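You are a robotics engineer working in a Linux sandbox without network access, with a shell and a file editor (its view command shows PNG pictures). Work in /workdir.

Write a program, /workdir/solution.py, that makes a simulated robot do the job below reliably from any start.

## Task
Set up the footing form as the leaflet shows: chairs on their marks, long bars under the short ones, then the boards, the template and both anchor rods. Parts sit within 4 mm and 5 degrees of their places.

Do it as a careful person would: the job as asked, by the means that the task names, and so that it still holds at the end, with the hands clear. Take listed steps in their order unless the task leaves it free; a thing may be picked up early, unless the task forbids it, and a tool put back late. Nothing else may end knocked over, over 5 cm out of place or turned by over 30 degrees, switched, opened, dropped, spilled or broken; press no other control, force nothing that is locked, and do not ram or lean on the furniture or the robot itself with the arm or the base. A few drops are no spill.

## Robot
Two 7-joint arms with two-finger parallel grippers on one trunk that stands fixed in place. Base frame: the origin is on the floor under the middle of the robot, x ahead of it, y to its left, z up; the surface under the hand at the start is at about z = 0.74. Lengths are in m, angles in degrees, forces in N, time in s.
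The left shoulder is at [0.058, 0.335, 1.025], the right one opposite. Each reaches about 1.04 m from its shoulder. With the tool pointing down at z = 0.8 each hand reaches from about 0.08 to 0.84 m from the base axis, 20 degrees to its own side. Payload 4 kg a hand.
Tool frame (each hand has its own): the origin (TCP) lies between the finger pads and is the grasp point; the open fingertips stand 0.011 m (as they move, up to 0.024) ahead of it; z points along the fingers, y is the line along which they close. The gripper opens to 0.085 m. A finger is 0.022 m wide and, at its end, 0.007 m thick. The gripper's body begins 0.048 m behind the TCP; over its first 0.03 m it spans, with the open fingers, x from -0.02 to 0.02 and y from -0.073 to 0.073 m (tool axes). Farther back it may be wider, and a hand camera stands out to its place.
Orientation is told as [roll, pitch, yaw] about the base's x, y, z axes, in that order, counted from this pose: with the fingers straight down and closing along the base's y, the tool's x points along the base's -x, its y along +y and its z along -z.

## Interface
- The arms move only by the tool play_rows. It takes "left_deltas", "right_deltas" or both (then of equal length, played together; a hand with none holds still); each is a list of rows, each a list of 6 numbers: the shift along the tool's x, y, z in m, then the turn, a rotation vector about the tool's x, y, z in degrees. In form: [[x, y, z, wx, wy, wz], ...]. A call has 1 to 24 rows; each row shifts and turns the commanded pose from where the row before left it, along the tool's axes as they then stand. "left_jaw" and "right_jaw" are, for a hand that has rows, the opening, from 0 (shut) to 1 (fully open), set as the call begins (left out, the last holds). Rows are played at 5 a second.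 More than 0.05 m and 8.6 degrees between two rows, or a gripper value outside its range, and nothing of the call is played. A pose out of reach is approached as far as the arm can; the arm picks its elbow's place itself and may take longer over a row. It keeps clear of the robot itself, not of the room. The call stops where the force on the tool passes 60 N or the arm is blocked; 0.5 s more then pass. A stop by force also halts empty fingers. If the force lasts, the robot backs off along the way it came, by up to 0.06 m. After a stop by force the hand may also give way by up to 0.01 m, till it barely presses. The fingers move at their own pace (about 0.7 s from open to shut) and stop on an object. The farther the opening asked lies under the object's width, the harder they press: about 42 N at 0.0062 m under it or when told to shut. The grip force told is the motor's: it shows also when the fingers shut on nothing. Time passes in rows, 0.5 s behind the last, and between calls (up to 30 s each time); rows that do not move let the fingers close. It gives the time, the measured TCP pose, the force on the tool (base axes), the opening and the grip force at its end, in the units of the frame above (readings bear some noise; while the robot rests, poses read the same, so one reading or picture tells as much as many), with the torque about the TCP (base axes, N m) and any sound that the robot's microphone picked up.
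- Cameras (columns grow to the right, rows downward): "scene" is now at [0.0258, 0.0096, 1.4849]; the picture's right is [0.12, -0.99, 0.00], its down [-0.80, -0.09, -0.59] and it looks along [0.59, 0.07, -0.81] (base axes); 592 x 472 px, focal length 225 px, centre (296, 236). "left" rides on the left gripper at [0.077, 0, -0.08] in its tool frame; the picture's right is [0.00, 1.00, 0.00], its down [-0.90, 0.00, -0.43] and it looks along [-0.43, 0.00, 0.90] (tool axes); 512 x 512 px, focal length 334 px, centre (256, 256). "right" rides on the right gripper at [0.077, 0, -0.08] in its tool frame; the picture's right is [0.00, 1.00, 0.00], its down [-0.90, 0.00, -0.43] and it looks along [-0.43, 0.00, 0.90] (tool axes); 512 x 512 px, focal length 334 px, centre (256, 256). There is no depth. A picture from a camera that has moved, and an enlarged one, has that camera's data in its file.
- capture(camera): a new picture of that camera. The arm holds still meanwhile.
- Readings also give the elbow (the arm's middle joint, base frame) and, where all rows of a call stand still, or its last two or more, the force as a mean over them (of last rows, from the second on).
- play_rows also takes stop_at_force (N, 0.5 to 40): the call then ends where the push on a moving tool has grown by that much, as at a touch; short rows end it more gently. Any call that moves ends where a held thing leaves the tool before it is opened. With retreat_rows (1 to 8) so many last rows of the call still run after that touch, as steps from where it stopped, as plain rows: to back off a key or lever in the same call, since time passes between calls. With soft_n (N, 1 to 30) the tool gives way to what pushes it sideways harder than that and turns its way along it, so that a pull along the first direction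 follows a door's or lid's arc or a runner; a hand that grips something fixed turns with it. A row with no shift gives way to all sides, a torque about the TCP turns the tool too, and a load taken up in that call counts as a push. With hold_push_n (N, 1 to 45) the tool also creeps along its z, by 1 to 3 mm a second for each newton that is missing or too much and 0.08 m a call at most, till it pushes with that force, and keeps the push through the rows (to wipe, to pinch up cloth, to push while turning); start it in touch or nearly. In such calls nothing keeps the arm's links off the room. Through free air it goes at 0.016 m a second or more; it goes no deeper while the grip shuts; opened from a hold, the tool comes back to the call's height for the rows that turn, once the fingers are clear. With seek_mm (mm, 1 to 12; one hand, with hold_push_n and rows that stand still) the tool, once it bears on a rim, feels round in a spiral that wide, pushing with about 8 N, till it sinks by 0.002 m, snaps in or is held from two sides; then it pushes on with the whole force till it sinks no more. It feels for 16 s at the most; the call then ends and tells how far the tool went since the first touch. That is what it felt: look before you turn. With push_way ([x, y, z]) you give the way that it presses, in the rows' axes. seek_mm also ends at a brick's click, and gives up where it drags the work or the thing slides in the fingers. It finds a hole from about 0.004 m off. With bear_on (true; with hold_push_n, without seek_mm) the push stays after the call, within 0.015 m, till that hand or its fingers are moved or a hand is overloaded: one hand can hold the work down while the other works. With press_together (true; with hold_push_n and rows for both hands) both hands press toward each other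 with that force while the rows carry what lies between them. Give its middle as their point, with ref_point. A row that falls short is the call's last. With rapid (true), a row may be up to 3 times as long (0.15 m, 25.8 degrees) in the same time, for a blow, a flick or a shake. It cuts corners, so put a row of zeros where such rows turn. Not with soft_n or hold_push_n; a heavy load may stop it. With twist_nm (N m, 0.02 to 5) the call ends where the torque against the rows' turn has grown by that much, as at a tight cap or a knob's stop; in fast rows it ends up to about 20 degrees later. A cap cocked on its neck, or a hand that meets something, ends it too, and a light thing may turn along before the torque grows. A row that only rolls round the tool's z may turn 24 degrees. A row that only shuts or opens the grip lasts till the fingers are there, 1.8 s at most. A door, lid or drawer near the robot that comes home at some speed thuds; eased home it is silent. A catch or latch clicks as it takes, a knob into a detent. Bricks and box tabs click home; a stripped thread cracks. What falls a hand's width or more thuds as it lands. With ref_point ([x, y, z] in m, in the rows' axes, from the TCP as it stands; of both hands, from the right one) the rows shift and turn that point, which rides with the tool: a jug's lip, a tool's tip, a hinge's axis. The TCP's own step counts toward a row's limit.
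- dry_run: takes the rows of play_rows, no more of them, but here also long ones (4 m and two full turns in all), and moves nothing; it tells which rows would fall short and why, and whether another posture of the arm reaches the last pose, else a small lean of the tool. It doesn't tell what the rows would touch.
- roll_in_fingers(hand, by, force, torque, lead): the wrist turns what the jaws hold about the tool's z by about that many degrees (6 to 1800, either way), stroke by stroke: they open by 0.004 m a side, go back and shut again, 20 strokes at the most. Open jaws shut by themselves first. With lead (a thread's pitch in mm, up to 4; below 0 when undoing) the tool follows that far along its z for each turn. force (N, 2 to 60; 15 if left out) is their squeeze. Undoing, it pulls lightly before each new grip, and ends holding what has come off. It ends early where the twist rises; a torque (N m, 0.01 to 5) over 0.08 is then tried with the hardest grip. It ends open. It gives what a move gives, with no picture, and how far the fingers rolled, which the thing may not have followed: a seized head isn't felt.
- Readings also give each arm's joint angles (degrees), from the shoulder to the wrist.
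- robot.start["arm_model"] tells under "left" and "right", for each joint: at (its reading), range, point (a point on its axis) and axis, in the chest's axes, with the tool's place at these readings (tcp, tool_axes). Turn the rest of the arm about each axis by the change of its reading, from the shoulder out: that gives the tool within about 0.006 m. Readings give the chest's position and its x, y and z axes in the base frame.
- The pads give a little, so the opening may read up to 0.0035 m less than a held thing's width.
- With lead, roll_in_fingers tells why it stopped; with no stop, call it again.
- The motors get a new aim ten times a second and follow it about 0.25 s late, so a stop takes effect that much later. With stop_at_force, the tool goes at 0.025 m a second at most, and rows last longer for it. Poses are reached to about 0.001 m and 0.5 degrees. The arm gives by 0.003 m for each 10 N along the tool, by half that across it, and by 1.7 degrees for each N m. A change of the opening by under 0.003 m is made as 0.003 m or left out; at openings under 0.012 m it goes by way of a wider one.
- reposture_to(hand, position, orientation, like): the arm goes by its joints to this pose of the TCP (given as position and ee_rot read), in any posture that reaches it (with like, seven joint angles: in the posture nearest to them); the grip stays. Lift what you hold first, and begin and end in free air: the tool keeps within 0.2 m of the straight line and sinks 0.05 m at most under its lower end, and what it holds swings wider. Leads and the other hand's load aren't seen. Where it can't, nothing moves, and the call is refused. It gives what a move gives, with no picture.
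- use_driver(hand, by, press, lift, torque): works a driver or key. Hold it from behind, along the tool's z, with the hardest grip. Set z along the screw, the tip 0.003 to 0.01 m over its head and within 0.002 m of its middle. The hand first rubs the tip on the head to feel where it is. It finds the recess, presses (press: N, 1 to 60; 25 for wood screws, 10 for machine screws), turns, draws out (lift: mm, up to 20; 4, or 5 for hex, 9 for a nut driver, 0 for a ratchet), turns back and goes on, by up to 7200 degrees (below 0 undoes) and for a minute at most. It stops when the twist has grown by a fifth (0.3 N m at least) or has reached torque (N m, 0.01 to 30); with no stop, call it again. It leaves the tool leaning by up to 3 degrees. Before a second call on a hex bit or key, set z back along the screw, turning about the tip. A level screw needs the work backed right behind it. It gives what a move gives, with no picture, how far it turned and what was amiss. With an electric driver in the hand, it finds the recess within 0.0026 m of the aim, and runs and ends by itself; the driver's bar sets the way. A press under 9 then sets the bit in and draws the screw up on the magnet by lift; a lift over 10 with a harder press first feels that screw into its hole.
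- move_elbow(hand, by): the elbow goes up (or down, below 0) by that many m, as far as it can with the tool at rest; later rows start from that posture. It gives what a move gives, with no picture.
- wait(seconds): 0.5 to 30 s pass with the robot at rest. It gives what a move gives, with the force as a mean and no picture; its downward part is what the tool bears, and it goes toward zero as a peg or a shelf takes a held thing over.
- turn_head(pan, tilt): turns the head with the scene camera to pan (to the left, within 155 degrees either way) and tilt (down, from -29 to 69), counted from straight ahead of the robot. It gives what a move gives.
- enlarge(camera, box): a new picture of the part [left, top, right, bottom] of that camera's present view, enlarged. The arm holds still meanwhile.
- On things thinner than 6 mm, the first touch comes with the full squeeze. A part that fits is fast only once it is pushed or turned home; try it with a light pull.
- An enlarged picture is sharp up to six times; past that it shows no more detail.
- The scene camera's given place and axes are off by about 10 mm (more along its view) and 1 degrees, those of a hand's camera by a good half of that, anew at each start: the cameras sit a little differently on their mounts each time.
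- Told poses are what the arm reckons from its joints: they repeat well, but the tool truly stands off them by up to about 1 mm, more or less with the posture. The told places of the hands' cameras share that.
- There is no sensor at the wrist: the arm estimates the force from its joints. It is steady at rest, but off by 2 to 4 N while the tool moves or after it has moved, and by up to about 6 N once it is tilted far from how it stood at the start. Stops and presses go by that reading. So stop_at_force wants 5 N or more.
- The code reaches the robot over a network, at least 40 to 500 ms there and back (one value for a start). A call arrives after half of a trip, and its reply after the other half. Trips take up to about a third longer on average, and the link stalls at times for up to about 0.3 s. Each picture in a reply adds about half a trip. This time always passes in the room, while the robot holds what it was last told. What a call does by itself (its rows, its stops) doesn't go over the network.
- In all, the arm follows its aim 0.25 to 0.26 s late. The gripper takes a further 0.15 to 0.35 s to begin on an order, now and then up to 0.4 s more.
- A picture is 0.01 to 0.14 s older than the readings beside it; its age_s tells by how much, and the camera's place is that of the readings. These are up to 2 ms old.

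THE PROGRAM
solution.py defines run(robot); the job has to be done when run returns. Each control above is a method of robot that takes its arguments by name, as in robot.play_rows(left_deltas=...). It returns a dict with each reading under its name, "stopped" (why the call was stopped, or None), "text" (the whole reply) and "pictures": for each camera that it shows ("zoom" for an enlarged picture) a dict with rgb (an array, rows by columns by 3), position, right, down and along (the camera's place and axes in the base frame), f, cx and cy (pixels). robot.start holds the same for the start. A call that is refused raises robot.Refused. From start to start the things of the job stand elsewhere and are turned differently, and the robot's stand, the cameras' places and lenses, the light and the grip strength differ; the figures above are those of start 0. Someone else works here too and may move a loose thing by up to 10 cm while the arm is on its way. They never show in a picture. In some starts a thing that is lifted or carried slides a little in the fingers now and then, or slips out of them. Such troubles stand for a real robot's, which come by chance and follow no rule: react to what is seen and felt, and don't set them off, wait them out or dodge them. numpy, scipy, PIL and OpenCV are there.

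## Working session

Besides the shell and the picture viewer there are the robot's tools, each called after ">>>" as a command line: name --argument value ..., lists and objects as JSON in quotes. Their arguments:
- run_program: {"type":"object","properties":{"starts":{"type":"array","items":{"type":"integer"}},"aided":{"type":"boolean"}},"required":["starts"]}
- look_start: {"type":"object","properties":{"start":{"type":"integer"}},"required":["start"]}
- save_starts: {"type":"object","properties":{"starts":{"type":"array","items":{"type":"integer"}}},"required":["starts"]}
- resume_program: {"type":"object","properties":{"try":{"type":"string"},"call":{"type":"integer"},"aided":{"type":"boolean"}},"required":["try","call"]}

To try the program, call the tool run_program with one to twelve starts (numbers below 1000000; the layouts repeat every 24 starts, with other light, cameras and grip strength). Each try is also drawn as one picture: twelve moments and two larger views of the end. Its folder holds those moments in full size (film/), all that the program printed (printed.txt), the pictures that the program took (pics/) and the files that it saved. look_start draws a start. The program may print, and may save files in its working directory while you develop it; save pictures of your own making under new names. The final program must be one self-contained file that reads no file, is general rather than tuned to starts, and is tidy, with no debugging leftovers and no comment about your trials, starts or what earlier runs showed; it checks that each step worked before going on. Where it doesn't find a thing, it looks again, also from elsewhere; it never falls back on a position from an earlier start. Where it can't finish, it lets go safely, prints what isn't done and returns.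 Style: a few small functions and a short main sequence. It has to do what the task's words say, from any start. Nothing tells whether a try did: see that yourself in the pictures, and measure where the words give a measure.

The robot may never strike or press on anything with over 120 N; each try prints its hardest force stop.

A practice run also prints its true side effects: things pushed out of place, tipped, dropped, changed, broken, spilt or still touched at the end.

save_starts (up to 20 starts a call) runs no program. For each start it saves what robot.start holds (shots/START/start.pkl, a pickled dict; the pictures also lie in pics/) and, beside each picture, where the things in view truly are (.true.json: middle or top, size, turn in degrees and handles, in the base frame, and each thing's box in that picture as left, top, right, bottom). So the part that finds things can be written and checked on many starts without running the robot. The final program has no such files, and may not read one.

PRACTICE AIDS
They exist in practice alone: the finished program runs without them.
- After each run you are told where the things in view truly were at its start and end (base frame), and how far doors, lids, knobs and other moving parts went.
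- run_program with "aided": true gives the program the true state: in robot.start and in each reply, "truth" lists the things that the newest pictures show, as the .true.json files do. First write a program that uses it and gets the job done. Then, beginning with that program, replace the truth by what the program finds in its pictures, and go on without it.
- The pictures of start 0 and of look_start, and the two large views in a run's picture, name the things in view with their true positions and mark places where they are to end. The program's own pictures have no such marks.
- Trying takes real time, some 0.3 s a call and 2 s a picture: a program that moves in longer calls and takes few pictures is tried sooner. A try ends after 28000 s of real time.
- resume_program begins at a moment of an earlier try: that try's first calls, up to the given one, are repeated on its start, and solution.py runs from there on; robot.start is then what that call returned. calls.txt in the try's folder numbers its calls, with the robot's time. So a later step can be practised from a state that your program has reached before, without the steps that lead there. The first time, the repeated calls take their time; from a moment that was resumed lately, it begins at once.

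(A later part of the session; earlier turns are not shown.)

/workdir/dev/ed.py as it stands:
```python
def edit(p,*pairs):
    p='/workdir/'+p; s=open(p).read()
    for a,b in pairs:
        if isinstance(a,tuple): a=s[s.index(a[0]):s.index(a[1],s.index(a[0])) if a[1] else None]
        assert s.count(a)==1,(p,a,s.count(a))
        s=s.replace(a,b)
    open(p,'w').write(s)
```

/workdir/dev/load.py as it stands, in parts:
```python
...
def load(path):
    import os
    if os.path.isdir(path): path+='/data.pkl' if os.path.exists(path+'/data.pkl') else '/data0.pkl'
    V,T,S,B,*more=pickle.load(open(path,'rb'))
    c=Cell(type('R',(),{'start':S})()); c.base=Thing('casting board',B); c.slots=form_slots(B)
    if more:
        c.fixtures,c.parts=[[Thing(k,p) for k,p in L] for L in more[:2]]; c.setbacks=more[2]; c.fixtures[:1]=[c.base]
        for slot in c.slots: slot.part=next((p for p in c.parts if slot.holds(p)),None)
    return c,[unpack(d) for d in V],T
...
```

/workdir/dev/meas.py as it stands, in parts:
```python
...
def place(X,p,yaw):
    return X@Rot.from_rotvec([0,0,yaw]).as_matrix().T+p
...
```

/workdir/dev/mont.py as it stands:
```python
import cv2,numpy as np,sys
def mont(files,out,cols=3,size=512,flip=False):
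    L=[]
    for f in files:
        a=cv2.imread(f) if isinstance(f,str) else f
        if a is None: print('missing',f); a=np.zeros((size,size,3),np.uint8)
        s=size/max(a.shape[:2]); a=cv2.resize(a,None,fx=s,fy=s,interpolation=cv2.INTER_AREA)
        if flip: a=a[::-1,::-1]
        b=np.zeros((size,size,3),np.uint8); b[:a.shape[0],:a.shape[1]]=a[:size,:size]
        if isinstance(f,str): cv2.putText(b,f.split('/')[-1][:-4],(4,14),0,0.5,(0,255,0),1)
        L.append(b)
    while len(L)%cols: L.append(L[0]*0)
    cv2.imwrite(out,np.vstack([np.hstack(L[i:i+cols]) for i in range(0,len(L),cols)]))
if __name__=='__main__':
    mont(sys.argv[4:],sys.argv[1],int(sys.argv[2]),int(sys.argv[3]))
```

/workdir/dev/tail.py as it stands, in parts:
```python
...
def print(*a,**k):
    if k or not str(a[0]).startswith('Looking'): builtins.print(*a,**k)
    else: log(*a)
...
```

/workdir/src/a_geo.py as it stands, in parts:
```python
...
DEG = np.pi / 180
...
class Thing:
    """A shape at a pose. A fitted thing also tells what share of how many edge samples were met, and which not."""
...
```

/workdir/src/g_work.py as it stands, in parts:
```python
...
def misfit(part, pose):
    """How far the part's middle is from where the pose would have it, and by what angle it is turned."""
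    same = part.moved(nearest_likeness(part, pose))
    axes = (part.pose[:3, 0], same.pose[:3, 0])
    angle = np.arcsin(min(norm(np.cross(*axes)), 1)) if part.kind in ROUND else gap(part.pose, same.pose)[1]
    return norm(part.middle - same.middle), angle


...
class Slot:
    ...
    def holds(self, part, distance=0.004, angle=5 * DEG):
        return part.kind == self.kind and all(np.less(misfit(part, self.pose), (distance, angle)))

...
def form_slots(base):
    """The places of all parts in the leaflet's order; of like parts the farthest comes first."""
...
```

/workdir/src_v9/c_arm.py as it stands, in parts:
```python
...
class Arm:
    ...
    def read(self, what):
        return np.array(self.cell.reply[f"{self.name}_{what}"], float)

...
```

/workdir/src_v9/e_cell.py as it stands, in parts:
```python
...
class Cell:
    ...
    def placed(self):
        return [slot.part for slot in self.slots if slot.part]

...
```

```bash
cd /workdir && for d in runs/02[2356]_start*; do echo -n "${d:5} "; grep FINAL $d/log.txt | sed -E "s/.*FINAL //; s/[(),']//g"; echo; done | grep -v '^$' | awk '{print}' | cut -c1-90; grep -n "holds(" src/*.py
```

```text
022_start101 15 [np.float642.3 chair np.float642.0 short board np.float641.8 chair]
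022_start102 
022_start103 15 [np.float641.6 short bar np.float641.5 chair np.float641.4 rod]
022_start105 15 [np.float643.0 chair np.float642.1 rod np.float641.8 short bar]
022_start107 15 [np.float641.4 rod np.float641.3 long bar np.float641.2 rod]
022_start108 15 [np.float642.1 short bar np.float641.7 short board np.float641.6 short boa
022_start111 4 [np.float6421.6 chair np.float641.8 chair np.float641.4 chair]
022_start112 15 [np.float641.8 short bar np.float641.8 long board np.float641.7 long bar]
022_start113 15 [np.float642.0 short bar np.float641.8 chair np.float641.7 short bar]
022_start115 15 [np.float641.6 short bar np.float641.6 rod np.float641.5 chair]
022_start116 15 [np.float641.8 rod np.float641.7 chair np.float641.5 long bar]
022_start118 15 [np.float642.2 chair np.float641.6 rod np.float641.6 long bar]
023_start120 15 [1.4 short bar 1.4 chair 1.3 rod]
023_start121 15 [2.9 short board 2.2 rod 2.2 long board]
023_start122 15 [1.9 rod 1.9 long board 1.6 short board]
023_start123 3 [1.2 chair 1.0 chair 0.5 chair]
023_start124 15 [2.4 long board 2.2 short bar 1.9 rod]
023_start125 15 [1.8 long board 1.6 rod 1.5 short bar]
023_start126 9 [30.2 short board 7.7 long bar 6.4 long bar]
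023_start127 15 [1.8 short board 1.7 short bar 1.7 long board]
023_start128 15 [2.0 long bar 1.9 chair 1.7 long bar]
023_start129 10 [35.3 short board 23.2 long bar 15.2 chair]
023_start130 1 [1.3 chair]
023_start131 15 [2.0 short bar 1.9 long bar 1.4 template]
025_start156 3 [1.5 chair 1.3 chair 0.9 chair]
025_start157 15 [2.2 rod 2.1 rod 1.8 short board]
025_start158 15 [2.7 short bar 2.6 long bar 2.4 chair]
025_start159 2 [1.8 chair 0.5 chair]
025_start160 15 [2.0 chair 1.7 short bar 1.3 rod]
025_start161 15 [1.6 long bar 1.4 chair 1.4 chair]
025_start162 15 [2.5 chair 2.3 long bar 1.8 short bar]
025_start163 15 [1.9 rod 1.6 rod 1.2 chair]
025_start164 15 [2.2 long bar 2.0 chair 1.8 short bar]
025_start165 15 [2.4 short bar 2.2 chair 1.4 chair]
025_start166 9 [2.3 chair 1.5 short bar 1.4 long bar]
025_start167 15 [2.1 short bar 1.9 rod 1.5 short board]
026_start144 9 [1.6 short bar 1.3 short board 1.3 chair]
026_start145 15 [2.2 long bar 1.4 long board 1.2 short bar]
026_start146 13 [4.0 chair 3.2 long bar 2.0 short bar]
026_start147 15 [2.6 chair 1.8 chair 1.4 short bar]
026_start148 15 [1.5 rod 1.5 chair 1.4 short bar]
026_start149 15 [3.4 chair 1.6 rod 1.5 chair]
026_start150 15 [1.4 template 1.4 short bar 1.4 long bar]
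026_start151 15 [2.4 rod 2.0 short bar 1.7 short board]
026_start152 15 [1.9 short bar 1.6 rod 1.6 long board]
026_start153 15 [2.1 chair 1.4 long bar 1.2 short bar]
026_start154 15 [2.1 short bar 2.1 chair 1.9 chair]
026_start155 15 [2.2 chair 2.1 chair 2.0 short bar]
src/e_cell.py:237:            slot.part = next((part for part in self.parts if slot.holds(part)), None)
src/f_plan.py:194:def onward_holds(cell, part, rest, goals, others):
src/f_plan.py:218:    holds, places = onward_holds(cell, part, rest, goals, [other for other in others if other not in cell.loose()]), []
src/g_work.py:290:        if not slot.holds(slot.part):
src/g_work.py:313:    def holds(self, part, distance=0.004, angle=5 * DEG):
src/g_work.py:448:    if slot.holds(part, min(slot.tolerance + 0.0005 * slot.tries, 0.0037), 4 * DEG):
```

```bash
cd /workdir && cat src/e_cell.py
```

```text
# ---------------------------------------------------------------- the cell

PARTS = {"long board": 2, "short board": 2, "template": 1, "chair": 4, "long bar": 2, "short bar": 2, "rod": 2}
HOLDERS = ("rod block", "bar rest")
SEARCH_ORDER = (["long board", "short board"], ["template"], ["chair"], ["long bar", "short bar"], ["rod"])
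TILES = ((-0.76, -0.2), (-0.3, 0.3), (0.2, 0.84))
CALIBRATION_VIEWS = (  # distance, then twist, lean and the way of the lean in degrees
    (0.33, 0, 28, 0), (0.3, 95, 22, -10), (0.26, 40, 38, 25), (0.28, -45, 35, -25), (0.32, -100, 22, 10),
)
CLOSE_VIEWS = ((0, 10, 0), (70, 35, 70), (-70, 35, -70))
SKYLINE = TABLE + HIGH + PIN
SURVEY_SPOTS = ((0.55, 0.52), (0.8, 0.52), (0.82, 0.36), (0.85, 0.2), (0.58, 0.24))


class Cell:
    """The robot, its cameras, and what is known to stand on the bench."""

    def __init__(self, robot):
        self.robot, self.reply = robot, robot.start
        self.arms = [Arm(self, "right"), Arm(self, "left")]
        self.head, self.tint, self.wide = np.eye(4), 0.0, None
        self.base, self.fixtures, self.parts, self.slots, self.bench = None, [], [], [], WORKSPACE
        self.setbacks, self.failed = 0, Counter()

    @property
    def variation(self):
        """An angle in degrees by which the views are turned, another after each setback."""
        return (0, 50, -50, 25, -25)[self.setbacks % 5]

    def things(self, but=None):
        return [thing for thing in [*self.fixtures, *self.parts] if thing is not but]

    def placed(self):
        return [slot.part for slot in self.slots if slot.part]

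    def loose(self):
        return [part for part in self.parts if part not in self.placed()]

    def from_edge(self, points):
        """How far inside the bench's edges the points lie."""
        return np.minimum(points[..., :2] - self.bench[::2], self.bench[1::2] - points[..., :2]).min(-1)

    def blockers(self):
        return [solid for arm in self.arms for solid in arm.solids()]

    def hand_picture(self, arm):
        return self.robot.capture(camera=arm.name)["pictures"][arm.name]

    def hand_view(self, arm):
        return View(self.hand_picture(arm), arm.pose @ arm.camera, self.blockers(), arm.tint)

    def scene_view(self, points):
        """An enlarged picture that holds the points."""
        pixels, size = self.wide.project(points), np.array(self.wide.rgb.shape[1::-1])
        middle, half = (pixels.min(0) + pixels.max(0)) / 2, np.maximum(np.ptp(pixels, axis=0) / 2, size / 12)
        box = np.clip([middle - half, middle + half], 0, size).ravel()
        picture = self.robot.enlarge(camera="scene", box=[int(side) for side in box])["pictures"]["zoom"]
        return View(picture, self.head @ told_pose(picture), self.blockers(), self.tint)

    def tiles(self):
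        return [self.scene_view(list(product((0.4, 1.0), span, (TABLE, TABLE + 0.06)))) for span in TILES]

    def room(self, arm, tool, floor=TABLE):
        """How far the hand and its load would be from everything."""
        points, margins = hand_points(arm.opening)
        if arm.load:
            carried = apply(arm.load.pose, arm.load.shape.skin)
            points, margins = np.vstack([points, carried]), np.r_[margins, np.zeros(len(carried))]
        points = apply(tool, points)
        return min(clearance(points, margins, self.things(), 0.04), (points[:, 2] - margins).min() - floor)

    def travel(self, arm, goal):
        """Takes the hand up, over everything that could stand on the bench, and down to the goal."""
        if goal is not arm.home:
            self.make_way(arm)
        start = arm.pose
        floor = TABLE + HIGH if norm((start - goal)[:2, 3]) > 0.04 else TABLE
        for level in max(start[2, 3], goal[2, 3]) + np.arange(0, 0.3, 0.01):
            ends = [raised(pose, level - pose[2, 3]) for pose in (start, goal)]
            way = [arm.drawn_in(pose) for pose in [ends[0], *arm.between(*ends)]]
            if all(self.room(arm, pose, floor) > 0.02 for pose in way):
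                break
        else:
            raise Setback("there is no free way")
        for leg in (way[:1], way[1:], [goal]):
            distance, angle = gap(arm.pose, leg[-1])
            if (distance > 0.001 or angle > DEG / 2) and not arm.move(*leg):
                raise Setback(f"the {arm.name} arm did not get there")

    def make_way(self, arm):
        self.park(next(other for other in self.arms if other is not arm))

    def park(self, arm):
        try:
            if gap(arm.pose, arm.home)[0] > 0.02:
                self.travel(arm, arm.home)
        except Setback:
            arm.move(arm.drawn_in(raised(arm.pose, max(1.04 - arm.pose[2, 3], 0))))
        if arm.wound or gap(arm.pose, arm.home)[0] > 0.02:
            arm.reposture(arm.home)

    def go_look(self, arm, target, distance=0.32, twist=0, lean=25, aside=0):
        """Brings the camera over the target, leaning as suits the arm; tells whether it can."""
        views = [(arm.viewpoint(np.array(target), distance, twist * DEG, (lean + more) * DEG, aside * DEG), more)
                 for more in range(-15, 40, 5)]
        for tool, _ in sorted(views, key=lambda view: arm.strain(view[0]) + abs(view[1]) / 12):
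            if arm.strain(tool) < 4.5 and self.room(arm, tool, SKYLINE) > 0.02:
                self.travel(arm, tool)
                return True
        return False

    def calibrate_hand(self, arm, around):
        """Measures the camera's mount; gives the casting board's pose by that arm's readings."""
        shots = [(self.hand_picture(arm), arm.pose, self.blockers()) for distance, twist, *lean in CALIBRATION_VIEWS
                 if self.go_look(arm, around, distance, twist + self.variation / 3, *lean)]
        fingertips = sight_fingertips([shot[0] for shot in shots])
        views = [View(picture, tool @ fingertips[0].pose, blockers) for picture, tool, blockers in shots]
        arm.tint, sightings = bench_tint(views), []
        for view in views:
            view.tint = arm.tint
            sightings += [(view, board) for board in sight_casting_board(view, area_around(around, 0.24))]
        if len(sightings) < 2:
            raise Setback(f"the {arm.name} camera does not show the casting board")
        arm.camera, pose = solve_mount(sightings, fingertips)
        return pose

    def calibrate(self):
        """Sets all three cameras right by the casting board."""
        self.reply = self.robot.turn_head(pan=0.3 * self.variation, tilt=50)
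        for arm in self.arms:
            arm.reposture(arm.home)
        picture = self.robot.capture(camera="scene")["pictures"]["scene"]
        self.head, self.wide = np.eye(4), View(picture, told_pose(picture))
        tiles = self.tiles()
        self.tint = bench_tint(tiles)
        for view in tiles:
            view.tint = self.tint
        seen = [board for view in (tiles[1], tiles[0], tiles[2]) for board in sight_casting_board(view, WORKSPACE)]
        if not seen:
            raise Setback("the casting board is not in view")
        seen, self.fixtures = seen[0].pose, find_leaflet(tiles[1])
        poses = [self.calibrate_hand(arm, (*seen[:2, 3], TABLE + PLATE)) for arm in self.arms]
        pose = flat(*(poses[0] + poses[1])[:2, 3] / 2, TABLE + PLATE, yaw_of(poses[0]))
        if max(norm(pose[:3, 3] - own[:3, 3]) for own in poses) > 0.003 + 0.0005 * self.setbacks:
            raise Setback("the two hands' cameras disagree")
        for arm, own in zip(self.arms, poses):
            arm.offset = frame(pose[:3, 3] - own[:3, 3]) @ arm.offset
            arm.shoulder += pose[:3, 3] - own[:3, 3]
        self.head = pose @ flat(0, 0, 0, np.pi * (pose[:3, 0] @ seen[:3, 0] < 0)) @ inv(seen)
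        self.base = Thing("casting board", pose)

    def overview(self):
        """Pictures of the whole bench from the head and from both hands, from other sides each time."""
        views = []
        for arm in self.arms[::-1]:
            spots = [(x, arm.side * y) for x, y in SURVEY_SPOTS] + [self.base.at[:2] + (0.17, 0)] * (arm.side < 0)
            spots += [self.base.at[:2]] * bool(self.setbacks)
            views += [self.hand_view(arm) for spot in spots if self.go_look(arm, (*spot, TABLE), twist=self.variation)]
            self.park(arm)
        return self.tiles() + views

    def close_views(self, thing):
        """Pictures of it from three sides."""
        arm = min(self.arms, key=lambda arm: norm(arm.shoulder - thing.middle))
        distance = max(0.27, 1.1 * thing.shape.size[0])
        views = [self.hand_view(arm) for view in CLOSE_VIEWS if self.go_look(arm, thing.middle, distance, *view)]
        self.park(arm)
        return views

    def check_base(self, views):
        fit = settle(self.base, views, self.things(but=self.base))
        if fit.count > 200 and (not fit.confirmed or gap(fit.pose, self.base.pose)[0] > 0.006):
            raise Setback("the casting board is not where it was")

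    def keep_what_shows(self, views):
        """Forgets the things that do not plainly show where they were."""
        placed = self.placed()
        for thing in [thing for thing in self.things() if thing.kind in PATTERNS and thing is not self.base]:
            fit = settle(thing, views, self.things(but=thing), self.base if thing in placed else None)
            if fit.confirmed and (thing in placed or credible(fit, views, self.things(but=thing))):
                thing.adopt(fit)
            else:
                self.forget(thing)

    def odd_fits(self, kind, views):
        """Fits of the missing parts of a kind that sit in the form, and of those that may have tumbled."""
        if not self.missing(kind):
            return [], []
        poses = [slot.pose for slot in self.slots if slot.kind == kind]
        return ([fit for pose in poses if not clashes(Thing(kind, pose), self.parts, 0.4)
                 for fit in detect_in_form(kind, pose, views, self.things(), self.base)],
                tumbled(kind, self.missing(kind), views, self.things(), self.bench, self.base))

    def search(self, kinds, views):
        """The missing parts of these kinds. After a setback, the likeliest are first looked at from close by."""
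        wanted, fits = [kind for kind in kinds for _ in range(self.missing(kind))], []
        if self.setbacks:
            odd = {kind: self.odd_fits(kind, views) for kind in kinds}
            fits = detect(wanted, views, self.things(), self.bench, [fit for a, b in odd.values() for fit in a + b])
            for kind in kinds:
                fits += [fit for fit in odd[kind][1][:self.missing(kind)] if not clashes(fit, fits)]
            for fit in fits:
                views += self.close_views(fit)
            fits += [fit for kind in kinds for group in self.odd_fits(kind, views) for fit in group]
        return detect(wanted, views, self.things(), self.bench, fits)

    def take_on(self, found, seats, views):
        """Adds new finds, unless a part in one of the seats fits about as well; one that sat there may be hidden."""
        worths = {part: part.share for part in found}
        for slot, former in seats:
            part = former or Thing(slot.kind, slot.pose)
            others = self.things() + [new for new in found if not clashes(new, [part])]
            fit = settle(part, views, others, self.base)
            if former and not fit.refuted:
                worths[former] = max(fit.share, 0.5) + 0.15
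            elif credible(fit, views, others):
                worths[fit] = fit.share + 0.1
        for part in sorted(worths, key=worths.get, reverse=True):
            if self.missing(part.kind) and not clashes(part, self.parts):
                self.parts.append(part)

    def take_stock(self, views):
        """Brings what is known up to date with an overview."""
        self.bench, seats = find_bench(views[:3]), [(slot, slot.part) for slot in self.slots if self.setbacks]
        holders = [fixture for fixture in self.fixtures if fixture.kind in HOLDERS]
        self.fixtures = [self.base, *find_leaflet(views[1]), *holders]
        self.keep_what_shows(views)
        for kind in HOLDERS:
            if all(fixture.kind != kind for fixture in self.fixtures):
                self.fixtures += detect([kind], views, self.things(), self.bench)
        for kinds in SEARCH_ORDER:
            open_seats = [(slot, former) for slot, former in seats if slot.kind in kinds and not slot.part]
            self.take_on(self.search(kinds, views), open_seats, views)
        for slot in self.slots:
            slot.part = next((part for part in self.parts if slot.holds(part)), None)

    def forget(self, thing):
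        self.parts = [part for part in self.parts if part is not thing]
        self.fixtures = [fixture for fixture in self.fixtures if fixture is not thing]
        for slot in self.slots:
            slot.part = None if slot.part is thing else slot.part

    def missing(self, kind):
        return PARTS[kind] - sum(part.kind == kind for part in self.parts)
```

```bash
cd /workdir && grep -E "INJECT|inspect (chair|long bar|short bar)|FILL|left the tool|stock" runs/026_start149/log.txt | cut -c1-170 | head -40; grep -E "inspect (chair|long bar|short bar)" runs/022_start105/log.txt | cut -c1-150; cat > /tmp/q.py <<'E'
exec(open('dev/load.py').read())
import os
for r in ('026_start149','026_start146','022_start105'):
    fs=sorted(glob.glob(f'runs/{r}/s*.pkl'),key=lambda f:int(os.path.basename(f)[1:-4]))
    print(r)
    last=None
    for f in fs:
        d=pickle.load(open(f,'rb')); base=d['fix'][0][1]; S=form_slots(base)
        o=[f"{misfit(Thing(*d['parts'][i]),s.pose)[0]*1000:.1f}" for s,i in zip(S,d['slots']) if i is not None]
        if o!=last: print('  ',os.path.basename(f),' '.join(o))
        last=o
E
python3 /tmp/q.py
```

```text
[127s c76] stock 15 4 placed 0 []
[127s c76] FILL chair [ 0.667 -0.078  0.752]
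[190s c107]   inspect chair [ 0.2 -1.   0. ] dy-0.7 s0.97/252 off [ 0.7 -0.1  0. ] [ 0.   0.  -0.3] others  #4
[190s c107] FILL chair [0.662 0.072 0.752]
[228s c136]   inspect chair [ 0.5 -0.4  0. ] dy2.3 s0.93/330 off [0.  0.3 0. ] [ 0.  -0.   0.7] others 93 #8
[228s c136] FILL chair [ 0.567 -0.082  0.752]
[268s c166]   inspect chair [ 0.  -0.3 -0. ] dy-0.9 s0.89/251 off [ 0.2  0.5 -0. ] [ 0.   0.  -0.4] others 96 94 #12
[268s c166] FILL chair [0.562 0.068 0.752]
[307s c195]   inspect chair [-0.2 -0.2  0. ] dy0.7 s0.89/305 off [0.3 0.2 0. ] [0.  0.  0.4] others 92 94 91 #16
[307s c195] FILL long bar [ 0.665 -0.003  0.788]
[333s c214] INJECT long bar [ 0.663 -0.003  0.869] open 0.004
[478s c287] stock 15 4 placed 3 [] | NEW chair [ 0.2 -0.5 -0. ] dy-1.6 s0.63/338 at [0.663 0.078 0.782] up [-0.  0.  1.] | NEW long bar [ 0.4 -0.9 -1.9] dy-0.5 s0.87/438 
[478s c287] FILL chair [0.662 0.072 0.752]
[509s c300]    play failed right stopped in row 4 (right hand): the held thing left the tool; the commanded pose is now the [0.0009 0.0017] [ 22.7  55.2  10.2  68.4 -38.1
[610s c356] stock 15 4 placed 3 [] | NEW long bar [ 0.1 -0.7 -2.1] dy0.1 s0.87/450 at [ 0.651 -0.03   0.772] up [-0.15 -0.    0.99]
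[610s c356] FILL chair [0.662 0.072 0.752]
[656s c378] FILL chair [0.662 0.072 0.752]
[694s c408]   inspect chair [-0.1 -0.3  0. ] dy1.8 s0.93/314 off [0.1 0.1 0. ] [ 0.  -0.   0.9] others 93 90 83 #29
[694s c408] FILL long bar [ 0.665 -0.003  0.788]
[746s c447]   inspect long bar [ 0.2 -0.5  0. ] dy0.2 s0.98/212 off [ 0.5  0.3 -0. ] [-0.   0.   0.1] others 94 89 84 91 #35
[746s c447] FILL long bar [ 0.565 -0.007  0.788]
[788s c476]   inspect long bar [ 0.1 -0.   0. ] dy-0.4 s0.98/219 off [-0.1  0.2 -0. ] [ 0.  0. -0.] others 92 93 91 72 70 #39
[788s c476] FILL short bar [ 0.617 -0.08   0.801]
[823s c506]   inspect short bar [-0.9  0.  -0.3] dy-0.4 s0.76/184 off [-0.  0. -0.] [ 0.  -0.   0.1] others 90 89 91 83 95 86 #43
[823s c506] FILL short bar [0.612 0.07  0.801]
[862s c536]   inspect short bar [-0.1 -1.  -0.3] dy-0.4 s0.81/184 off [ 0.2 -0.  -0. ] [-0.  -0.  -0.1] others 93 91 84 97 93 84 69 #47
[862s c536] FILL short board [ 0.619 -0.142  0.752]
[899s c559] FILL short board [ 0.619 -0.142  0.752]
[936s c583] FILL short board [ 0.619 -0.142  0.752]
[986s c620] FILL short board [0.61  0.131 0.752]
[1025s c649] FILL long board [ 0.726 -0.001  0.752]
[1048s c668] INJECT long board [0.68  0.243 0.94 ] open 0.0105
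[1138s c726] stock 15 4 placed 10 [] | NEW long board [-0.3 -0.8  0.2] dy-0.6 s0.94/1300 at [0.675 0.309 0.749] up [-0.    1.    0.02]
[1138s c726] FILL long board [ 0.726 -0.001  0.752]
[1181s c744] INJECT long board [0.676 0.311 0.858] open 0.0115
[1275s c804] stock 15 4 placed 10 [] | NEW long board [-0.5 -0.8  0.2] dy-0.4 s0.95/1409 at [0.672 0.315 0.749] up [ 0.   -1.    0.02]
[1275s c804] FILL long board [ 0.726 -0.001  0.752]
[1328s c828] FILL long board [ 0.726 -0.001  0.752]
[1367s c847]    play failed left stopped in row 5 (left hand): the held thing left the tool; the commanded pose is now the  [0.0586 1.1531] [-32.   34.  -34.8  99.7  -2.5
[1456s c906] stock 15 4 placed 10 [] | NEW long board [ 0.1 -0.8  0.1] dy0.4 s0.95/1394 at [0.668 0.292 0.749] up [-0.   -1.    0.02]
[184s c112]   inspect chair [-0.1 -0.4 -0. ] dy-0.4 s0.83/248 off [-0.1  0.4 -0. ] [-0.   0.  -0.9] others  #5
[223s c147]   inspect chair [ 0.7 -0.1  0. ] dy-1.0 s0.93/320 off [0.  0.9 0. ] [ 0.   0.  -0.2] others 80 #10
[260s c180]   inspect chair [ 2.2 -0.3 -3. ] dy-0.9 s0.90/91 off [-0.3 -1.6 -3. ] [-0.  -0.1 -0.3] others 82 85 #15
[287s c208]   inspect chair [-1.1  1.2  1.2] dy-0.8 s0.72/107 off [1.2 1.6 1.2] [-0.3 -0.  -0.2] others 78 83 #19
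[325s c237]   inspect chair [ 0.8  0.4 -0. ] dy-0.7 s0.67/329 off [ 0.2 -0.1 -0. ] [-0.  -0.  -0.5] others 95 83 85 #23
[366s c272]   inspect long bar [ 0.5 -0.3  0. ] dy-0.5 s0.97/221 off [-0. -0. -0.] [ 0.  0. -0.] others 89 72 81 83 #29
[402s c301]   inspect long bar [-0.3  0.9  0. ] dy-0.8 s0.97/225 off [-0.1 -0.1 -0. ] [-0.   0.   0.1] others 87 83 87 52 80 #33
[434s c329]   inspect short bar [-1.1 -0.3 -0.3] dy-1.0 s0.73/181 off [-0.1  0.2 -0. ] [-0.  0.  0.] others 56 76 87 68 96 86 #37
[472s c361]   inspect short bar [ 0.8  0.1 -0.3] dy-0.3 s0.82/184 off [-0.1 -0.2 -0. ] [-0.   0.   0.1] others 90 74 87 90 88 85 72 #42
026_start149
   s76.pkl 
   s107.pkl 0.7
   s136.pkl 1.3 0.3
   s166.pkl 1.4 0.7 0.6
   s195.pkl 1.5 0.7 0.9 0.3
   s287.pkl 3.8 1.0 0.4
   s356.pkl 3.8 1.0 0.5
   s408.pkl 4.0 0.1 1.1 0.7
   s447.pkl 3.1 0.4 1.1 0.6 1.0
   s476.pkl 3.1 0.5 1.1 0.5 0.9 0.4
   s506.pkl 2.9 0.6 1.0 0.4 0.9 0.5 1.1
   s536.pkl 3.0 0.7 1.3 0.6 0.9 0.6 1.2 0.2
   s620.pkl 3.0 0.7 1.2 0.6 1.0 0.6 1.2 0.2 0.2
   s649.pkl 2.6 0.6 1.1 0.7 1.0 0.6 1.2 0.3 0.6 0.5
   s726.pkl 2.7 0.6 1.1 0.5 1.0 0.6 1.2 0.2 0.5 0.9
   s804.pkl 3.0 0.6 1.1 0.4 1.1 0.6 1.2 0.3 0.4 0.8
   s906.pkl 3.0 0.8 1.2 0.4 1.0 0.6 1.3 0.2 0.4 1.0
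   s984.pkl 2.8 0.8 1.0 0.4 1.0 0.7 1.2 0.2 0.6 1.2
   s1038.pkl 3.0 0.9 1.6 0.4 1.0 0.7 1.2 0.2 0.5 0.9 0.1
   s1109.pkl 2.8 0.9 1.2 0.4 1.0 0.7 1.2 0.2 0.5 0.4 0.3
   s1170.pkl 3.0 0.4 1.1 0.4 1.0 0.6 1.2 0.3 0.4 0.4 0.2 0.4
   s1246.pkl 2.9 0.7 1.0 0.4 0.8 0.7 1.2 0.3 0.5 0.6 0.5 0.4
   s1275.pkl 3.0 0.7 1.1 0.6 1.1 1.0 1.4 0.2 0.5 0.7 0.4 0.5 0.4
   s1310.pkl 3.1 0.7 1.2 0.6 1.3 0.6 1.4 0.2 0.5 0.6 0.5 0.2 0.4 0.5
026_start146
   s79.pkl 
   s109.pkl 0.6
   s139.pkl 0.7 0.2
   s169.pkl 1.0 0.4 0.3
   s198.pkl 1.2 0.6 0.7 0.4
   s329.pkl 1.1 0.4 0.6 0.7
   s403.pkl 1.1 0.3 0.7 0.9
   s480.pkl 1.1 0.3 0.6 0.9
   s556.pkl 1.0 0.2 0.6 1.0
   s601.pkl 1.2 0.3 0.7 0.9
   s649.pkl 1.1 0.4 0.6 0.9
   s702.pkl 1.1 0.3 0.8 1.0
   s757.pkl 1.1 0.3 0.7 1.0
   s844.pkl 1.1 0.3 0.8 0.9
   s889.pkl 1.1 0.4 0.7 0.9
   s935.pkl 1.2 0.4 0.8 1.1
   s964.pkl 1.0 0.4 0.7 1.0 0.7
   s993.pkl 1.1 0.3 0.7 1.2 0.9 0.7
   s1086.pkl 1.1 4.0 0.7 1.1 1.1 1.3
   s1117.pkl 0.9 3.6 0.7 1.4 1.1 1.8 1.9
   s1145.pkl 0.7 3.3 1.0 1.2 1.2 2.2 1.9 0.6
   s1228.pkl 0.8 3.3 1.1 0.9 1.2 2.1 1.9 0.6 0.6
   s1258.pkl 1.0 3.3 1.2 1.0 1.2 2.2 1.9 0.7 0.6 0.2
   s1338.pkl 1.0 3.3 1.1 1.2 1.2 2.2 2.0 0.9 0.7 0.3
   s1369.pkl 1.0 3.6 0.9 1.3 1.2 2.2 2.0 0.9 1.4 0.8 1.8
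   s1399.pkl 0.9 3.5 1.0 1.4 1.2 2.0 2.0 0.9 1.4 0.9 1.9 0.9
   s1427.pkl 0.6 3.4 1.0 1.6 1.3 2.0 2.0 0.9 1.5 1.0 1.8 1.0 0.9
022_start105
   s81.pkl 
   s112.pkl 0.4
   s147.pkl 0.6 0.9
   s180.pkl 0.2 1.5
   s208.pkl 0.1 1.8 2.4
   s237.pkl 0.6 1.2 2.6 0.2
   s272.pkl 0.7 1.6 2.2 0.4 0.6
   s301.pkl 0.7 1.5 2.1 0.4 0.6 0.5
   s329.pkl 0.6 1.5 1.7 0.4 0.7 0.5 0.5
   s361.pkl 1.1 1.3 1.8 0.2 0.7 0.5 0.5 0.4
   s444.pkl 1.0 1.3 1.8 0.2 0.8 0.3 0.6 0.4 0.4
   s481.pkl 1.1 1.4 1.8 0.2 0.9 0.2 0.5 0.7 0.4 0.7
   s552.pkl 0.9 1.6 1.6 0.2 0.8 0.3 0.7 0.7 0.6 1.1
   s586.pkl 1.0 1.6 1.9 0.2 0.9 0.4 0.7 0.7 0.6 0.9 0.7
   s665.pkl 1.0 1.6 1.5 0.1 0.9 0.3 0.8 1.2 0.7 1.3 0.8
   s696.pkl 1.4 1.8 1.8 0.3 0.8 0.2 1.1 1.1 0.9 1.4 0.8 0.8
   s729.pkl 1.2 1.9 1.7 0.4 0.7 0.2 1.5 0.9 1.0 0.8 0.7 0.7 0.9
   s768.pkl 1.0 1.7 1.7 0.6 0.7 0.2 1.2 0.9 0.8 0.9 0.6 1.1 1.5 1.1
```

```bash
cd /workdir && python3 - <<'E'
exec(open('dev/ed.py').read())
edit('src/e_cell.py',
('''    def loose(self):''','''    def sits(self, slot, part):
        """Whether the part is near enough to its place. While no board is in the way, a chair is put right sooner."""
        strict = slot.kind == "chair" and not any("board" in other.kind for other in self.placed())
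        return slot.holds(part, 0.0032 if strict else 0.004)

    def loose(self):'''),
("if slot.holds(part)), None)","if self.sits(slot, part)), None)"))
edit('src/g_work.py',
("        if not slot.holds(slot.part):","        if not cell.sits(slot, slot.part):"),
("    def holds(self, part, distance=0.004, angle=5 * DEG):","    def holds(self, part, distance, angle=5 * DEG):"),
("    if slot.holds(part, min(slot.tolerance + 0.0005 * slot.tries, 0.0037), 4 * DEG):","    if cell.sits(slot, part) and slot.holds(part, min(slot.tolerance + 0.0005 * slot.tries, 0.0037), 4 * DEG):"))
edit('dev/load.py',("slot.holds(p)","slot.holds(p,0.004)"))
E
grep -n "holds(" dev/*.py | cut -c1-120; grep -nE "c(79[0-9]|8[0-9][0-9]|97[0-9])\]" runs/026_start144/log.txt | cut -c1-220; ls runs/026_start144/*.pkl | grep data; cat dev/t22.py
```

```text
dev/load.py:19:        for slot in c.slots: slot.part=next((p for p in c.parts if slot.holds(p,0.004)),None)
170:[1322s c792] stock 14 4 placed 9 ['short board'] | NEW long board [-0.7  0.9 -0.4] dy-16.3 s0.95/1252 at [0.737 0.088 0.796] up [-0.28  0.96 -0.04]
171:[1322s c792] FILL short board [ 0.625 -0.026  0.752]
172:[1322s c792] ASIDE long board
173:[1360s c796]   look long board [-1.1  0.3 -0.4] dy-16.4 s0.96/149 0/0 #68
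174:[1360s c797]  plan long board [0.767 0.119 0.797] r 11.0 g[-157.   32.] [c1.7 lean49 tw6 L0.570 o32] [c6.6 lean45 tw80 L0.453 o32]
175:[1361s c799]   look long board [-1.2  1.2 -0.4] dy-16.5 s0.95/124 0/0 #69
176:[1361s c800]  plan long board [0.767 0.12  0.797] r 11.0 g[-157.   32.] [c1.7 lean49 tw6 L0.571 o32] [c6.6 lean45 tw80 L0.453 o32]
177:[1380s c809] INJECT long board [ 0.703 -0.215  0.998] open 0.0115
178:[1380s c809] SETBACK in lay_down the right arm did not get there ['long board [-1.2  1.2 -0.4] dy-16.5 s0.95/124', 'long board [-1.2  1.2 -0.4] dy-16.5 s0.95/124'] #70
179:[1380s c809] Looking again: the right arm did not get there
180:[1487s c871] stock 14 3 placed 9 ['short board'] | NEW long board [ 0.5  1.5 -1.4] dy4.9 s0.96/1295 at [ 0.682 -0.241  0.784] up [-0.08 -1.   -0.02]
181:[1487s c871] FILL short board [ 0.625 -0.026  0.752]
182:[1487s c871] ASIDE long board
183:[1523s c875]   look long board [ 1.1  0.2 -1.4] dy4.7 s0.97/157 95/84 0/0 #71
184:[1523s c876]  plan long board [ 0.699 -0.201  0.785] r 9.2 g[-157.   30.] [c3.4 lean36 tw-112 L0.394 o32] [c3.8 lean55 tw-68 L0.504 o32]
185:[1525s c878]   look long board [ 0.6  0.9 -1.4] dy4.7 s0.98/147 92/86 #72
186:[1525s c879]  plan long board [ 0.699 -0.201  0.785] r 9.2 g[-157.   30.] [c3.4 lean36 tw-112 L0.394 o32] [c3.8 lean55 tw-68 L0.504 o32]
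187:[1543s c888]   look bar rest [ 0.562 -0.217  0.751] y94 s0.00 92/61 97/47 #73
188:[1545s c889]   let go at [ 0.8235 -0.2225  0.7814] F [-3.4 -1.8  4.6]
189:[1547s c890]    SOUND ['heard: thud']
190:[1552s c892] not filled short board
191:[1552s c892] FILL short board [ 0.625 -0.026  0.752]
192:[1552s c892] SETBACK in fill no short board is to be seen ['rod [0.4 0.8 0.1] dy-0.6 s0.92/61', 'rod [-0.9  2.5  0.1] dy7.6 s0.97/47'] #74
193:[1552s c892] Looking again: no short board is to be seen
194:[1728s c971] stock 14 4 placed 9 ['short board'] | NEW long board [ 0.2  1.4 -1.7] dy-0.4 s0.96/1303 at [ 0.863 -0.262  0.755] up [-0.   -0.98  0.18] | NEW rod [0.1 1.8 0.1] dy4.6 s0.90/468 at [ 0.811 -0.412  0.753] 
195:[1728s c971] FILL short board [ 0.625 -0.026  0.752]
196:[1728s c971] ASIDE long board
197:[1728s c971] SETBACK in set_aside there is no way to move the long board ['rod [-9.6  8.8  0.1] dy-1.6 s0.92/61', 'rod [-31.9 454.5  84.4] dy-40.0 s0.21/336'] #75
198:[1728s c971] Looking again: there is no way to move the long board
runs/026_start144/data0.pkl
runs/026_start144/data1.pkl
runs/026_start144/data10.pkl
runs/026_start144/data11.pkl
runs/026_start144/data12.pkl
runs/026_start144/data13.pkl
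runs/026_start144/data14.pkl
runs/026_start144/data15.pkl
runs/026_start144/data2.pkl
runs/026_start144/data3.pkl
runs/026_start144/data4.pkl
runs/026_start144/data5.pkl
runs/026_start144/data6.pkl
runs/026_start144/data7.pkl
runs/026_start144/data8.pkl
runs/026_start144/data9.pkl
exec(open('dev/load.py').read())
# crops round a point from all survey views
p=sys.argv[1]; P=np.array([float(x) for x in sys.argv[2:5]]); R=float(sys.argv[5]) if len(sys.argv)>5 else 0.09
c,vs,T=load(p); ims=[]
if len(sys.argv)>6: c.take_stock(vs)
for v in vs:
    px=v.project(P)
    if not v.shows(px,20): continue
    h=int(R*v.focal/norm(v.eye-P)); im=overlay(v,c.parts if len(sys.argv)>6 else [],2,c.things())
    im=cv2.getRectSubPix(im,(4*h,4*h),tuple(map(float,px*2))); ims.append(cv2.resize(im,(320,320),interpolation=cv2.INTER_AREA))
ims=ims[:8]
while len(ims)%4: ims.append(np.zeros_like(ims[0]))
cv2.imwrite('/tmp/crop.jpg' if 'OUT' not in __import__('os').environ else __import__('os').environ['OUT'],np.vstack([np.hstack(ims[i:i+4]) for i in range(0,len(ims),4)]))
print([t for t in T if norm(np.array(t['centre'])-P)<0.03])
```

```bash
cd /workdir && python3 dev/t22.py runs/026_start144/data6.pkl 0.80 -0.25 0.76 0.24
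```

```text
[]
```

View /tmp/crop.jpg

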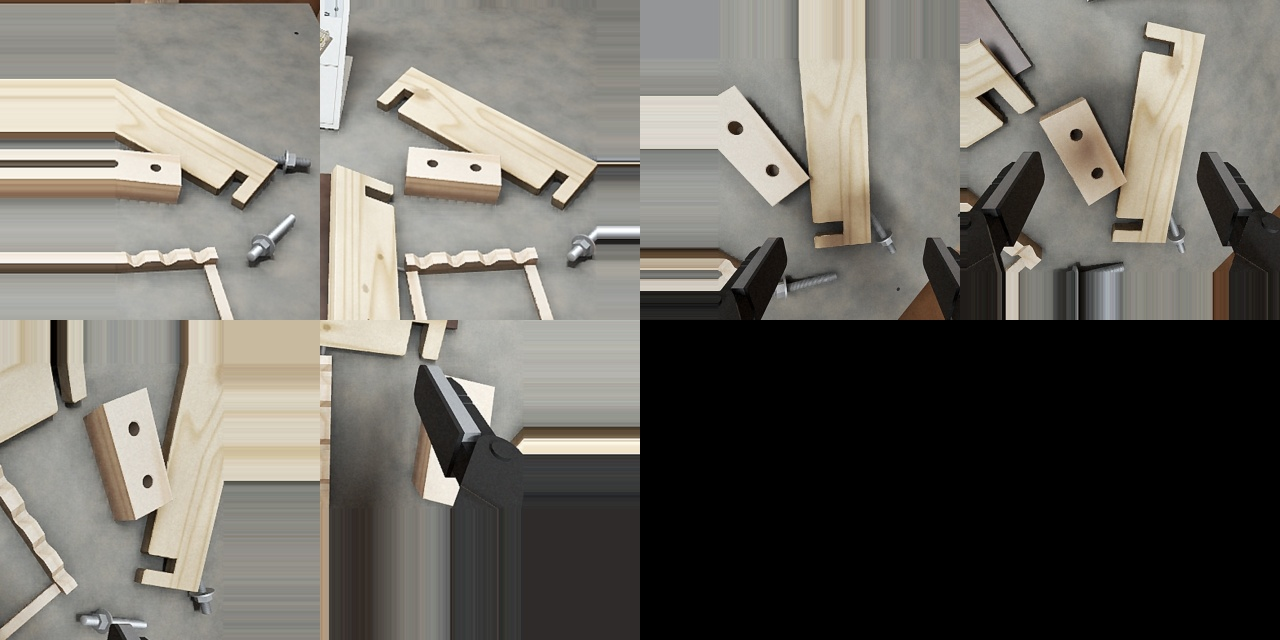

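```bash
cd /workdir && cat src/f_plan.py
```

```text
# ---------------------------------------------------------------- planning grips

Grip = namedtuple("Grip", "tool width cost run_in", defaults=[0])
Stance = namedtuple("Stance", "cost part tool opening")
Plan = namedtuple("Plan", "cost arm grip pick place")
RUN_IN = 0.04
PAD = np.array([(x, 0, z) for x in np.linspace(-0.011, 0.011, 12) for z in np.linspace(-0.037, 0, 20)])


def pad_at(pitch, heading, width):
    """A tool pose that leans toward its camera's side, and points all over its pad."""
    tool = tool_pose((0, 0, 0), heading, pitch * DEG * direction(heading))
    return tool, apply(tool, PAD + (0, 0, fingertip_reach(width)))


def pinch(x, top, depth, pitch, width, cost=0.0, heading=0.0):
    """A grip across the part about x, with the pads that deep under the height top."""
    tool, pad = pad_at(pitch, heading, width)
    lowest = pad[:, 2].min()
    shift = (x - pad[pad[:, 2] <= lowest + depth, 0].mean(), 0, top - depth - lowest)
    return Grip(frame(shift) @ tool, width, cost + ((pitch - 15) / 35) ** 2)


def stub_grip(pitch):
    """A rod by the thread over its nut, with the fingers leaning toward the tip."""
    tool, pad = pad_at(pitch, np.pi, BAR)
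    corner = pad[pad[:, 0].argmin()]
    shift = (NUT_TOP + 0.0025 - corner[0], 0, max(-corner[2], -0.0155 - pad[:, 2].min()))
    return Grip(frame(shift) @ tool, BAR, ((pitch - 50) / 12) ** 2)


def rim_grip(top, depth, pitch, side, width):
    """A thin disc or plate across x by its top, where there is no room or reach to close across the part."""
    tool = tool_pose((width / 2, 0, top - depth + fingertip_reach(width)), side * np.pi / 2)
    return Grip(frame(turn=(side * pitch * DEG, 0, 0)) @ tool, width, 8)


def side_grips(kind):
    """For a part that has fallen over. A flat board is too wide for the jaws, so one finger goes into a notch."""
    past_notch = (NOTCH + TAB) / 2
    xs, zs, top, width, depths = {
        "chair": ([0], (0.035, 0.043, 0.027), POSTS / 2, POSTS, (0.024, 0.018, 0.011)),
        "short board": (both(WALL_Y + past_notch), [HIGH - NOTCH_DEPTH / 2], THICK / 2, TAB, (0.016, 0.012)),
        "long board": (both(WALL_X + past_notch), [NOTCH_DEPTH / 2], THICK / 2, TAB, (0.016, 0.012)),
    }[kind]
    pitches = (-60, -52, -45, -35, 0, 20, 35, 45, 52, 60)
    ways = [pinch(z, top, depth, pitch, width, (depths[0] - depth + abs(z - zs[0]) / 2) / 0.002, heading)
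            for z, depth, pitch, heading in product(zs, depths, pitches, (0, np.pi))]
    if kind == "chair":
        ways += [rim_grip(0.02, 0.005, 0, side, 0.0035) for side in (-1, 1)]
    onto_side = np.full(3, -120 * DEG / 3 ** 0.5)
    return [grip._replace(tool=frame((x, 0, 0), onto_side) @ grip.tool) for grip, x in product(ways, xs)]


@lru_cache(None)
def grips(kind, fallen):
    """The ways to hold a part, as tool poses in its frame. At a fallen board the fingers run in lengthwise."""
    pitches = (-15, 0, 15, 25, 35, 45, 55, 65)
    if kind == "chair":
        ways = [pinch(0, 0.05, depth, pitch, POSTS, cost)
                for (depth, cost), pitch in product(((0.03, 0), (0.008, 12)), (-45, -30, *pitches))]
    elif kind == "rod":
        ways = [stub_grip(pitch) for pitch in (42, 48, 54, 60)]
        ways += [pinch(x, 0, depth, pitch, BAR, cost + abs(x) / 0.02, heading) for x, (depth, cost), pitch, heading
                 in product((-0.02, -0.032, -0.045), ((0.008, 1), (0.0046, 2)), pitches[:-2], (0, np.pi))]
        ways += [rim_grip(WASHER, 0.0042, pitch, side, 0.003) for pitch, side in product((0, 20, 40), (-1, 1))]
    elif kind in ROUND:
        xs = (0, *both(0.015), *both(0.035), *both(0.055), *both(0.072))
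        ways = [pinch(x, 0, depth, pitch, BAR, cost + (x / 0.02) ** 2)
                for x, (depth, cost), pitch in product(xs, ((0.009, 0), (0.0046, 1)), pitches)]
    elif kind == "template":
        ways = [pinch(x, THICK, 0.016, pitch, 0.038, (x / 0.03) ** 2)
                for x, pitch in product((0, -0.03, 0.03, -0.06, 0.06), pitches)]
    else:
        ways = [pinch(x, HIGH, depth, pitch, THICK, cost + (x / 0.03) ** 2) for x, (depth, cost), pitch
                in product((0, -0.025, 0.025, -0.05, 0.05), ((0.028, 0), (0.019, 1)), pitches)]
    if fallen and kind in FALLEN:
        ways = [grip._replace(run_in=0 if kind == "chair" else RUN_IN) for grip in ways + side_grips(kind)]
    part = Thing(kind, np.eye(4))
    return [grip for grip in ways
            if part.distance(apply(grip.tool, hand_points(round(grip.width + 0.004, 3))[0]), 0.01).min() > 0.0012]


def likenesses(kind, pose):
    """The poses in which the part looks the same."""
    turns = {"chair": 4, "rod": 1}.get(kind, 2)
    return [pose @ flat(0, 0, 0, 2 * np.pi * turn / turns) for turn in range(turns)]


def ways_to_take(kind, pose):
    """Poses, each with a cost, in which the hand may take the part to be."""
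    if kind not in ROUND:
        rolls = [(0, 0)]
    elif pose[2, 0] > 0.7:
        rolls = [(roll, 0) for roll in range(0, 360, 12)]
    else:
        rolls = [(roll, (roll / 12) ** 2) for roll in (0, -10, 10, -20, 20, -30, 30)]
    return [(same @ frame(turn=(roll * DEG, 0, 0)), cost) for same in likenesses(kind, pose) for roll, cost in rolls]


def ways_to_pick(part):
    """A slim part that lies may also be taken askew, so that the closing fingers swing it round."""
    ways, middle = ways_to_take(part.kind, part.pose), frame(part.middle)
    lying = part.pose[2, 0] < 0.7 if part.kind in ROUND else part.kind == "chair" and part.fallen
    skews = [sign * skew for skew in (7, 15, 22, 30, 37, 45, 60) for sign in (-1, 1) if lying]
    return ways + [(middle @ flat(0, 0, 0, skew * DEG) @ inv(middle) @ pose, cost + 6 + abs(skew) / 3)
                   for pose, cost in ways if cost < 1 for skew in skews]


def leanings(kind, pose):
    """The pose, then ever more leaning ones with their costs: a short board on its edge, a long one in the notches."""
    most, cost = {"short board": (10, 2), "long board": (4, 4)}.get(kind, (0, 0))
    ways = [(pose, 0)]
    for tilt, sign in product(np.arange(0.5, most + 0.1, 0.5), (-1, 1)):
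        pivot = frame((0, -sign * THICK / 2, 0) if kind == "short board" else (0, 0, NOTCH_DEPTH))
        ways.append((pose @ pivot @ frame(turn=(sign * tilt * DEG, 0, 0)) @ inv(pivot), 4 + cost * tilt))
    return ways


def ways_to_place(kind, pose):
    """A board at the end of the arm's reach may be set down leaning, from where it rocks upright."""
    return [(leaning, cost + more) for same, cost in ways_to_take(kind, pose) for leaning, more in leanings(kind, same)]


def backed_off(tool, grip):
    """From where the hand runs in to the grip; over that, it goes straight up and down."""
    return tool @ frame((0, 0, -grip.run_in))


def stance(grip, part, pose, others):
    """The cost of the tightness around the hand at a part, and the best opening for it."""
    tool, best = pose @ grip.tool, (np.inf, 0)
    axis = 0 if part.kind in ROUND else 2
    skewed = abs(pose[:3, axis] @ part.pose[:3, axis]) < 0.995
    if skewed and (grip.width < BAR or clearance(apply(pose, part.shape.skin), 0, others, 0.004) < 0.003):
        return best
    for margin in (0.012, 0.018, 0.026, 0.034) if skewed else (0.004, 0.006, 0.009):
        opening = round(min(grip.width + 2 * margin, FULL_OPEN), 3)
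        points, margins = hand_points(round(grip.width, 3), opening)
        if (points @ tool[2, :3] - margins).min() + tool[2, 3] < TABLE + 0.0012:
            break
        room = 0.007
        for passed in (tool, raised(backed_off(tool, grip), 0.012), raised(backed_off(tool, grip), 0.028)):
            room = clearance(apply(passed, points), margins, others, room) if room > 0.0012 else room
        if room < 0.0012:
            break
        points, margins = hand_points(opening)
        room = clearance(apply(tool, points), margins, [part], room)
        if room > 0.0012:
            best = min(best, (((0.007 - room) / 0.002) ** 2, opening))
    return best


def strains(arm, grip, ways):
    tools = np.array([pose for pose, _ in ways]) @ grip.tool
    return np.maximum(arm.strain(tools), arm.strain(raised(tools, 0.03))) + [cost for _, cost in ways]


def best_stance(grip, ways, costs, others, part_at):
    best = Stance(np.inf, None, None, 0)
    for i in np.argsort(costs)[:24]:
        if costs[i] < best.cost:
            pose = ways[i][0]
            tightness, opening = stance(grip, part_at(pose), pose, others)
            if costs[i] + tightness < best.cost:
                best = Stance(costs[i] + tightness, pose, pose @ grip.tool, opening)
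    return best


def plans(cell, arms, part, goals, others, wanted):
    """The best few ways to move the part to a goal among the other things; grips that have failed cost more."""
    picks, options, found = ways_to_pick(part), [], []
    for arm, grip in product(arms, grips(part.kind, part.fallen)):
        own = grip.cost + 3 * cell.failed[arm, id(grip)]
        costs = strains(arm, grip, picks), strains(arm, grip, goals)
        options.append((own + costs[0].min() + costs[1].min(), own, arm, grip, costs))
    for least, own, arm, grip, costs in sorted(options, key=lambda option: option[0]):
        if least > 60 or len(found) >= wanted and least > found[wanted - 1].cost:
            break
        pick = best_stance(grip, picks, costs[0], others, lambda pose: part)
        place = best_stance(grip, goals, costs[1], others, part.moved) if pick.cost < np.inf else pick
        if place.cost < np.inf:
            found.append(Plan(own + pick.cost + place.cost, arm, grip, pick, place))
            found.sort(key=lambda plan: plan.cost)
    return found[:wanted]


def cost_of(cell, part, goals, others):
    return min((plan.cost for plan in plans(cell, cell.arms, part, goals, others, 1)), default=np.inf)


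def onward_holds(cell, part, rest, goals, others):
    """The best ways to hold the part at rest that suit the goals: cost, arm, grip and the part's likeness."""
    holds = []
    for arm, grip in product(cell.arms, grips(part.kind, part.moved(rest).fallen)):
        likes = [same for same in likenesses(part.kind, rest) if (same @ grip.tool)[2, 2] < -0.5
                 and stance(grip, part.moved(raised(same, TABLE)), raised(same, TABLE), [])[0] < np.inf]
        if likes:
            cost = grip.cost + best_stance(grip, goals, strains(arm, grip, goals), others, part.moved).cost
            holds += [(cost, arm, grip, same) for same in likes if cost < np.inf]
    return sorted(holds, key=lambda hold: hold[0])[:32]


def roominess(cell, part, poses, others, shunned):
    """For each pose, the cost of how close the part comes to the bench's edges and to things, most to the shunned."""
    points = np.array([apply(pose, part.shape.core) for pose in poses])
    rooms = {thing: thing.distance(points.reshape(-1, 3), limit).reshape(len(poses), -1).min(1)
             for thing in others for limit in [0.16 if thing in shunned else 0.06]}
    room = np.min([*rooms.values(), 0.01 + cell.from_edge(points).min(1) / 3], 0)
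    crowding = sum((0.16 - rooms[thing]) / 0.012 for thing in others if thing in shunned)
    return np.where(room > 0.02, (0.06 - room) / 0.006 + crowding, np.inf)


def spare_places(cell, part, rest, goals, others, shunned=()):
    """Poses of the part at rest on free bench near either arm, each with the cost of going on to the goals."""
    holds, places = onward_holds(cell, part, rest, goals, [other for other in others if other not in cell.loose()]), []
    spots = np.array(list(product(np.arange(0.46, 0.88, 0.04), np.arange(-0.62, 0.7, 0.04), [TABLE])))
    detours = [norm(spots - part.at, axis=1) / 0.3 + np.maximum(norm(spots - arm.shoulder, axis=1) - 0.7, 0) / 0.02
               for arm in cell.arms]
    circle = 360 // len(likenesses(part.kind, rest)) if rest[2, 2] > 0.7 else 360
    for yaw in np.arange(0, circle * bool(holds), 22.5) * DEG:
        level = np.array([flat(*spot, yaw) for spot in spots])
        costs = np.array([cost + arm.strain(level @ same @ grip.tool) for cost, arm, grip, same in holds])
        costs += roominess(cell, part, level @ rest, others, shunned)
        for detour in detours:
            for i in np.argsort(costs.min(0) + detour)[:6]:
                _, _, grip, same = holds[costs[:, i].argmin()]
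                cost = costs[:, i].min() + stance(grip, part.moved(level[i] @ same), level[i] @ same, others)[0]
                if cost < np.inf:
                    places += [(pose, cost + more) for pose, more in ways_to_take(part.kind, level[i] @ rest)]
                    break
    return places
```

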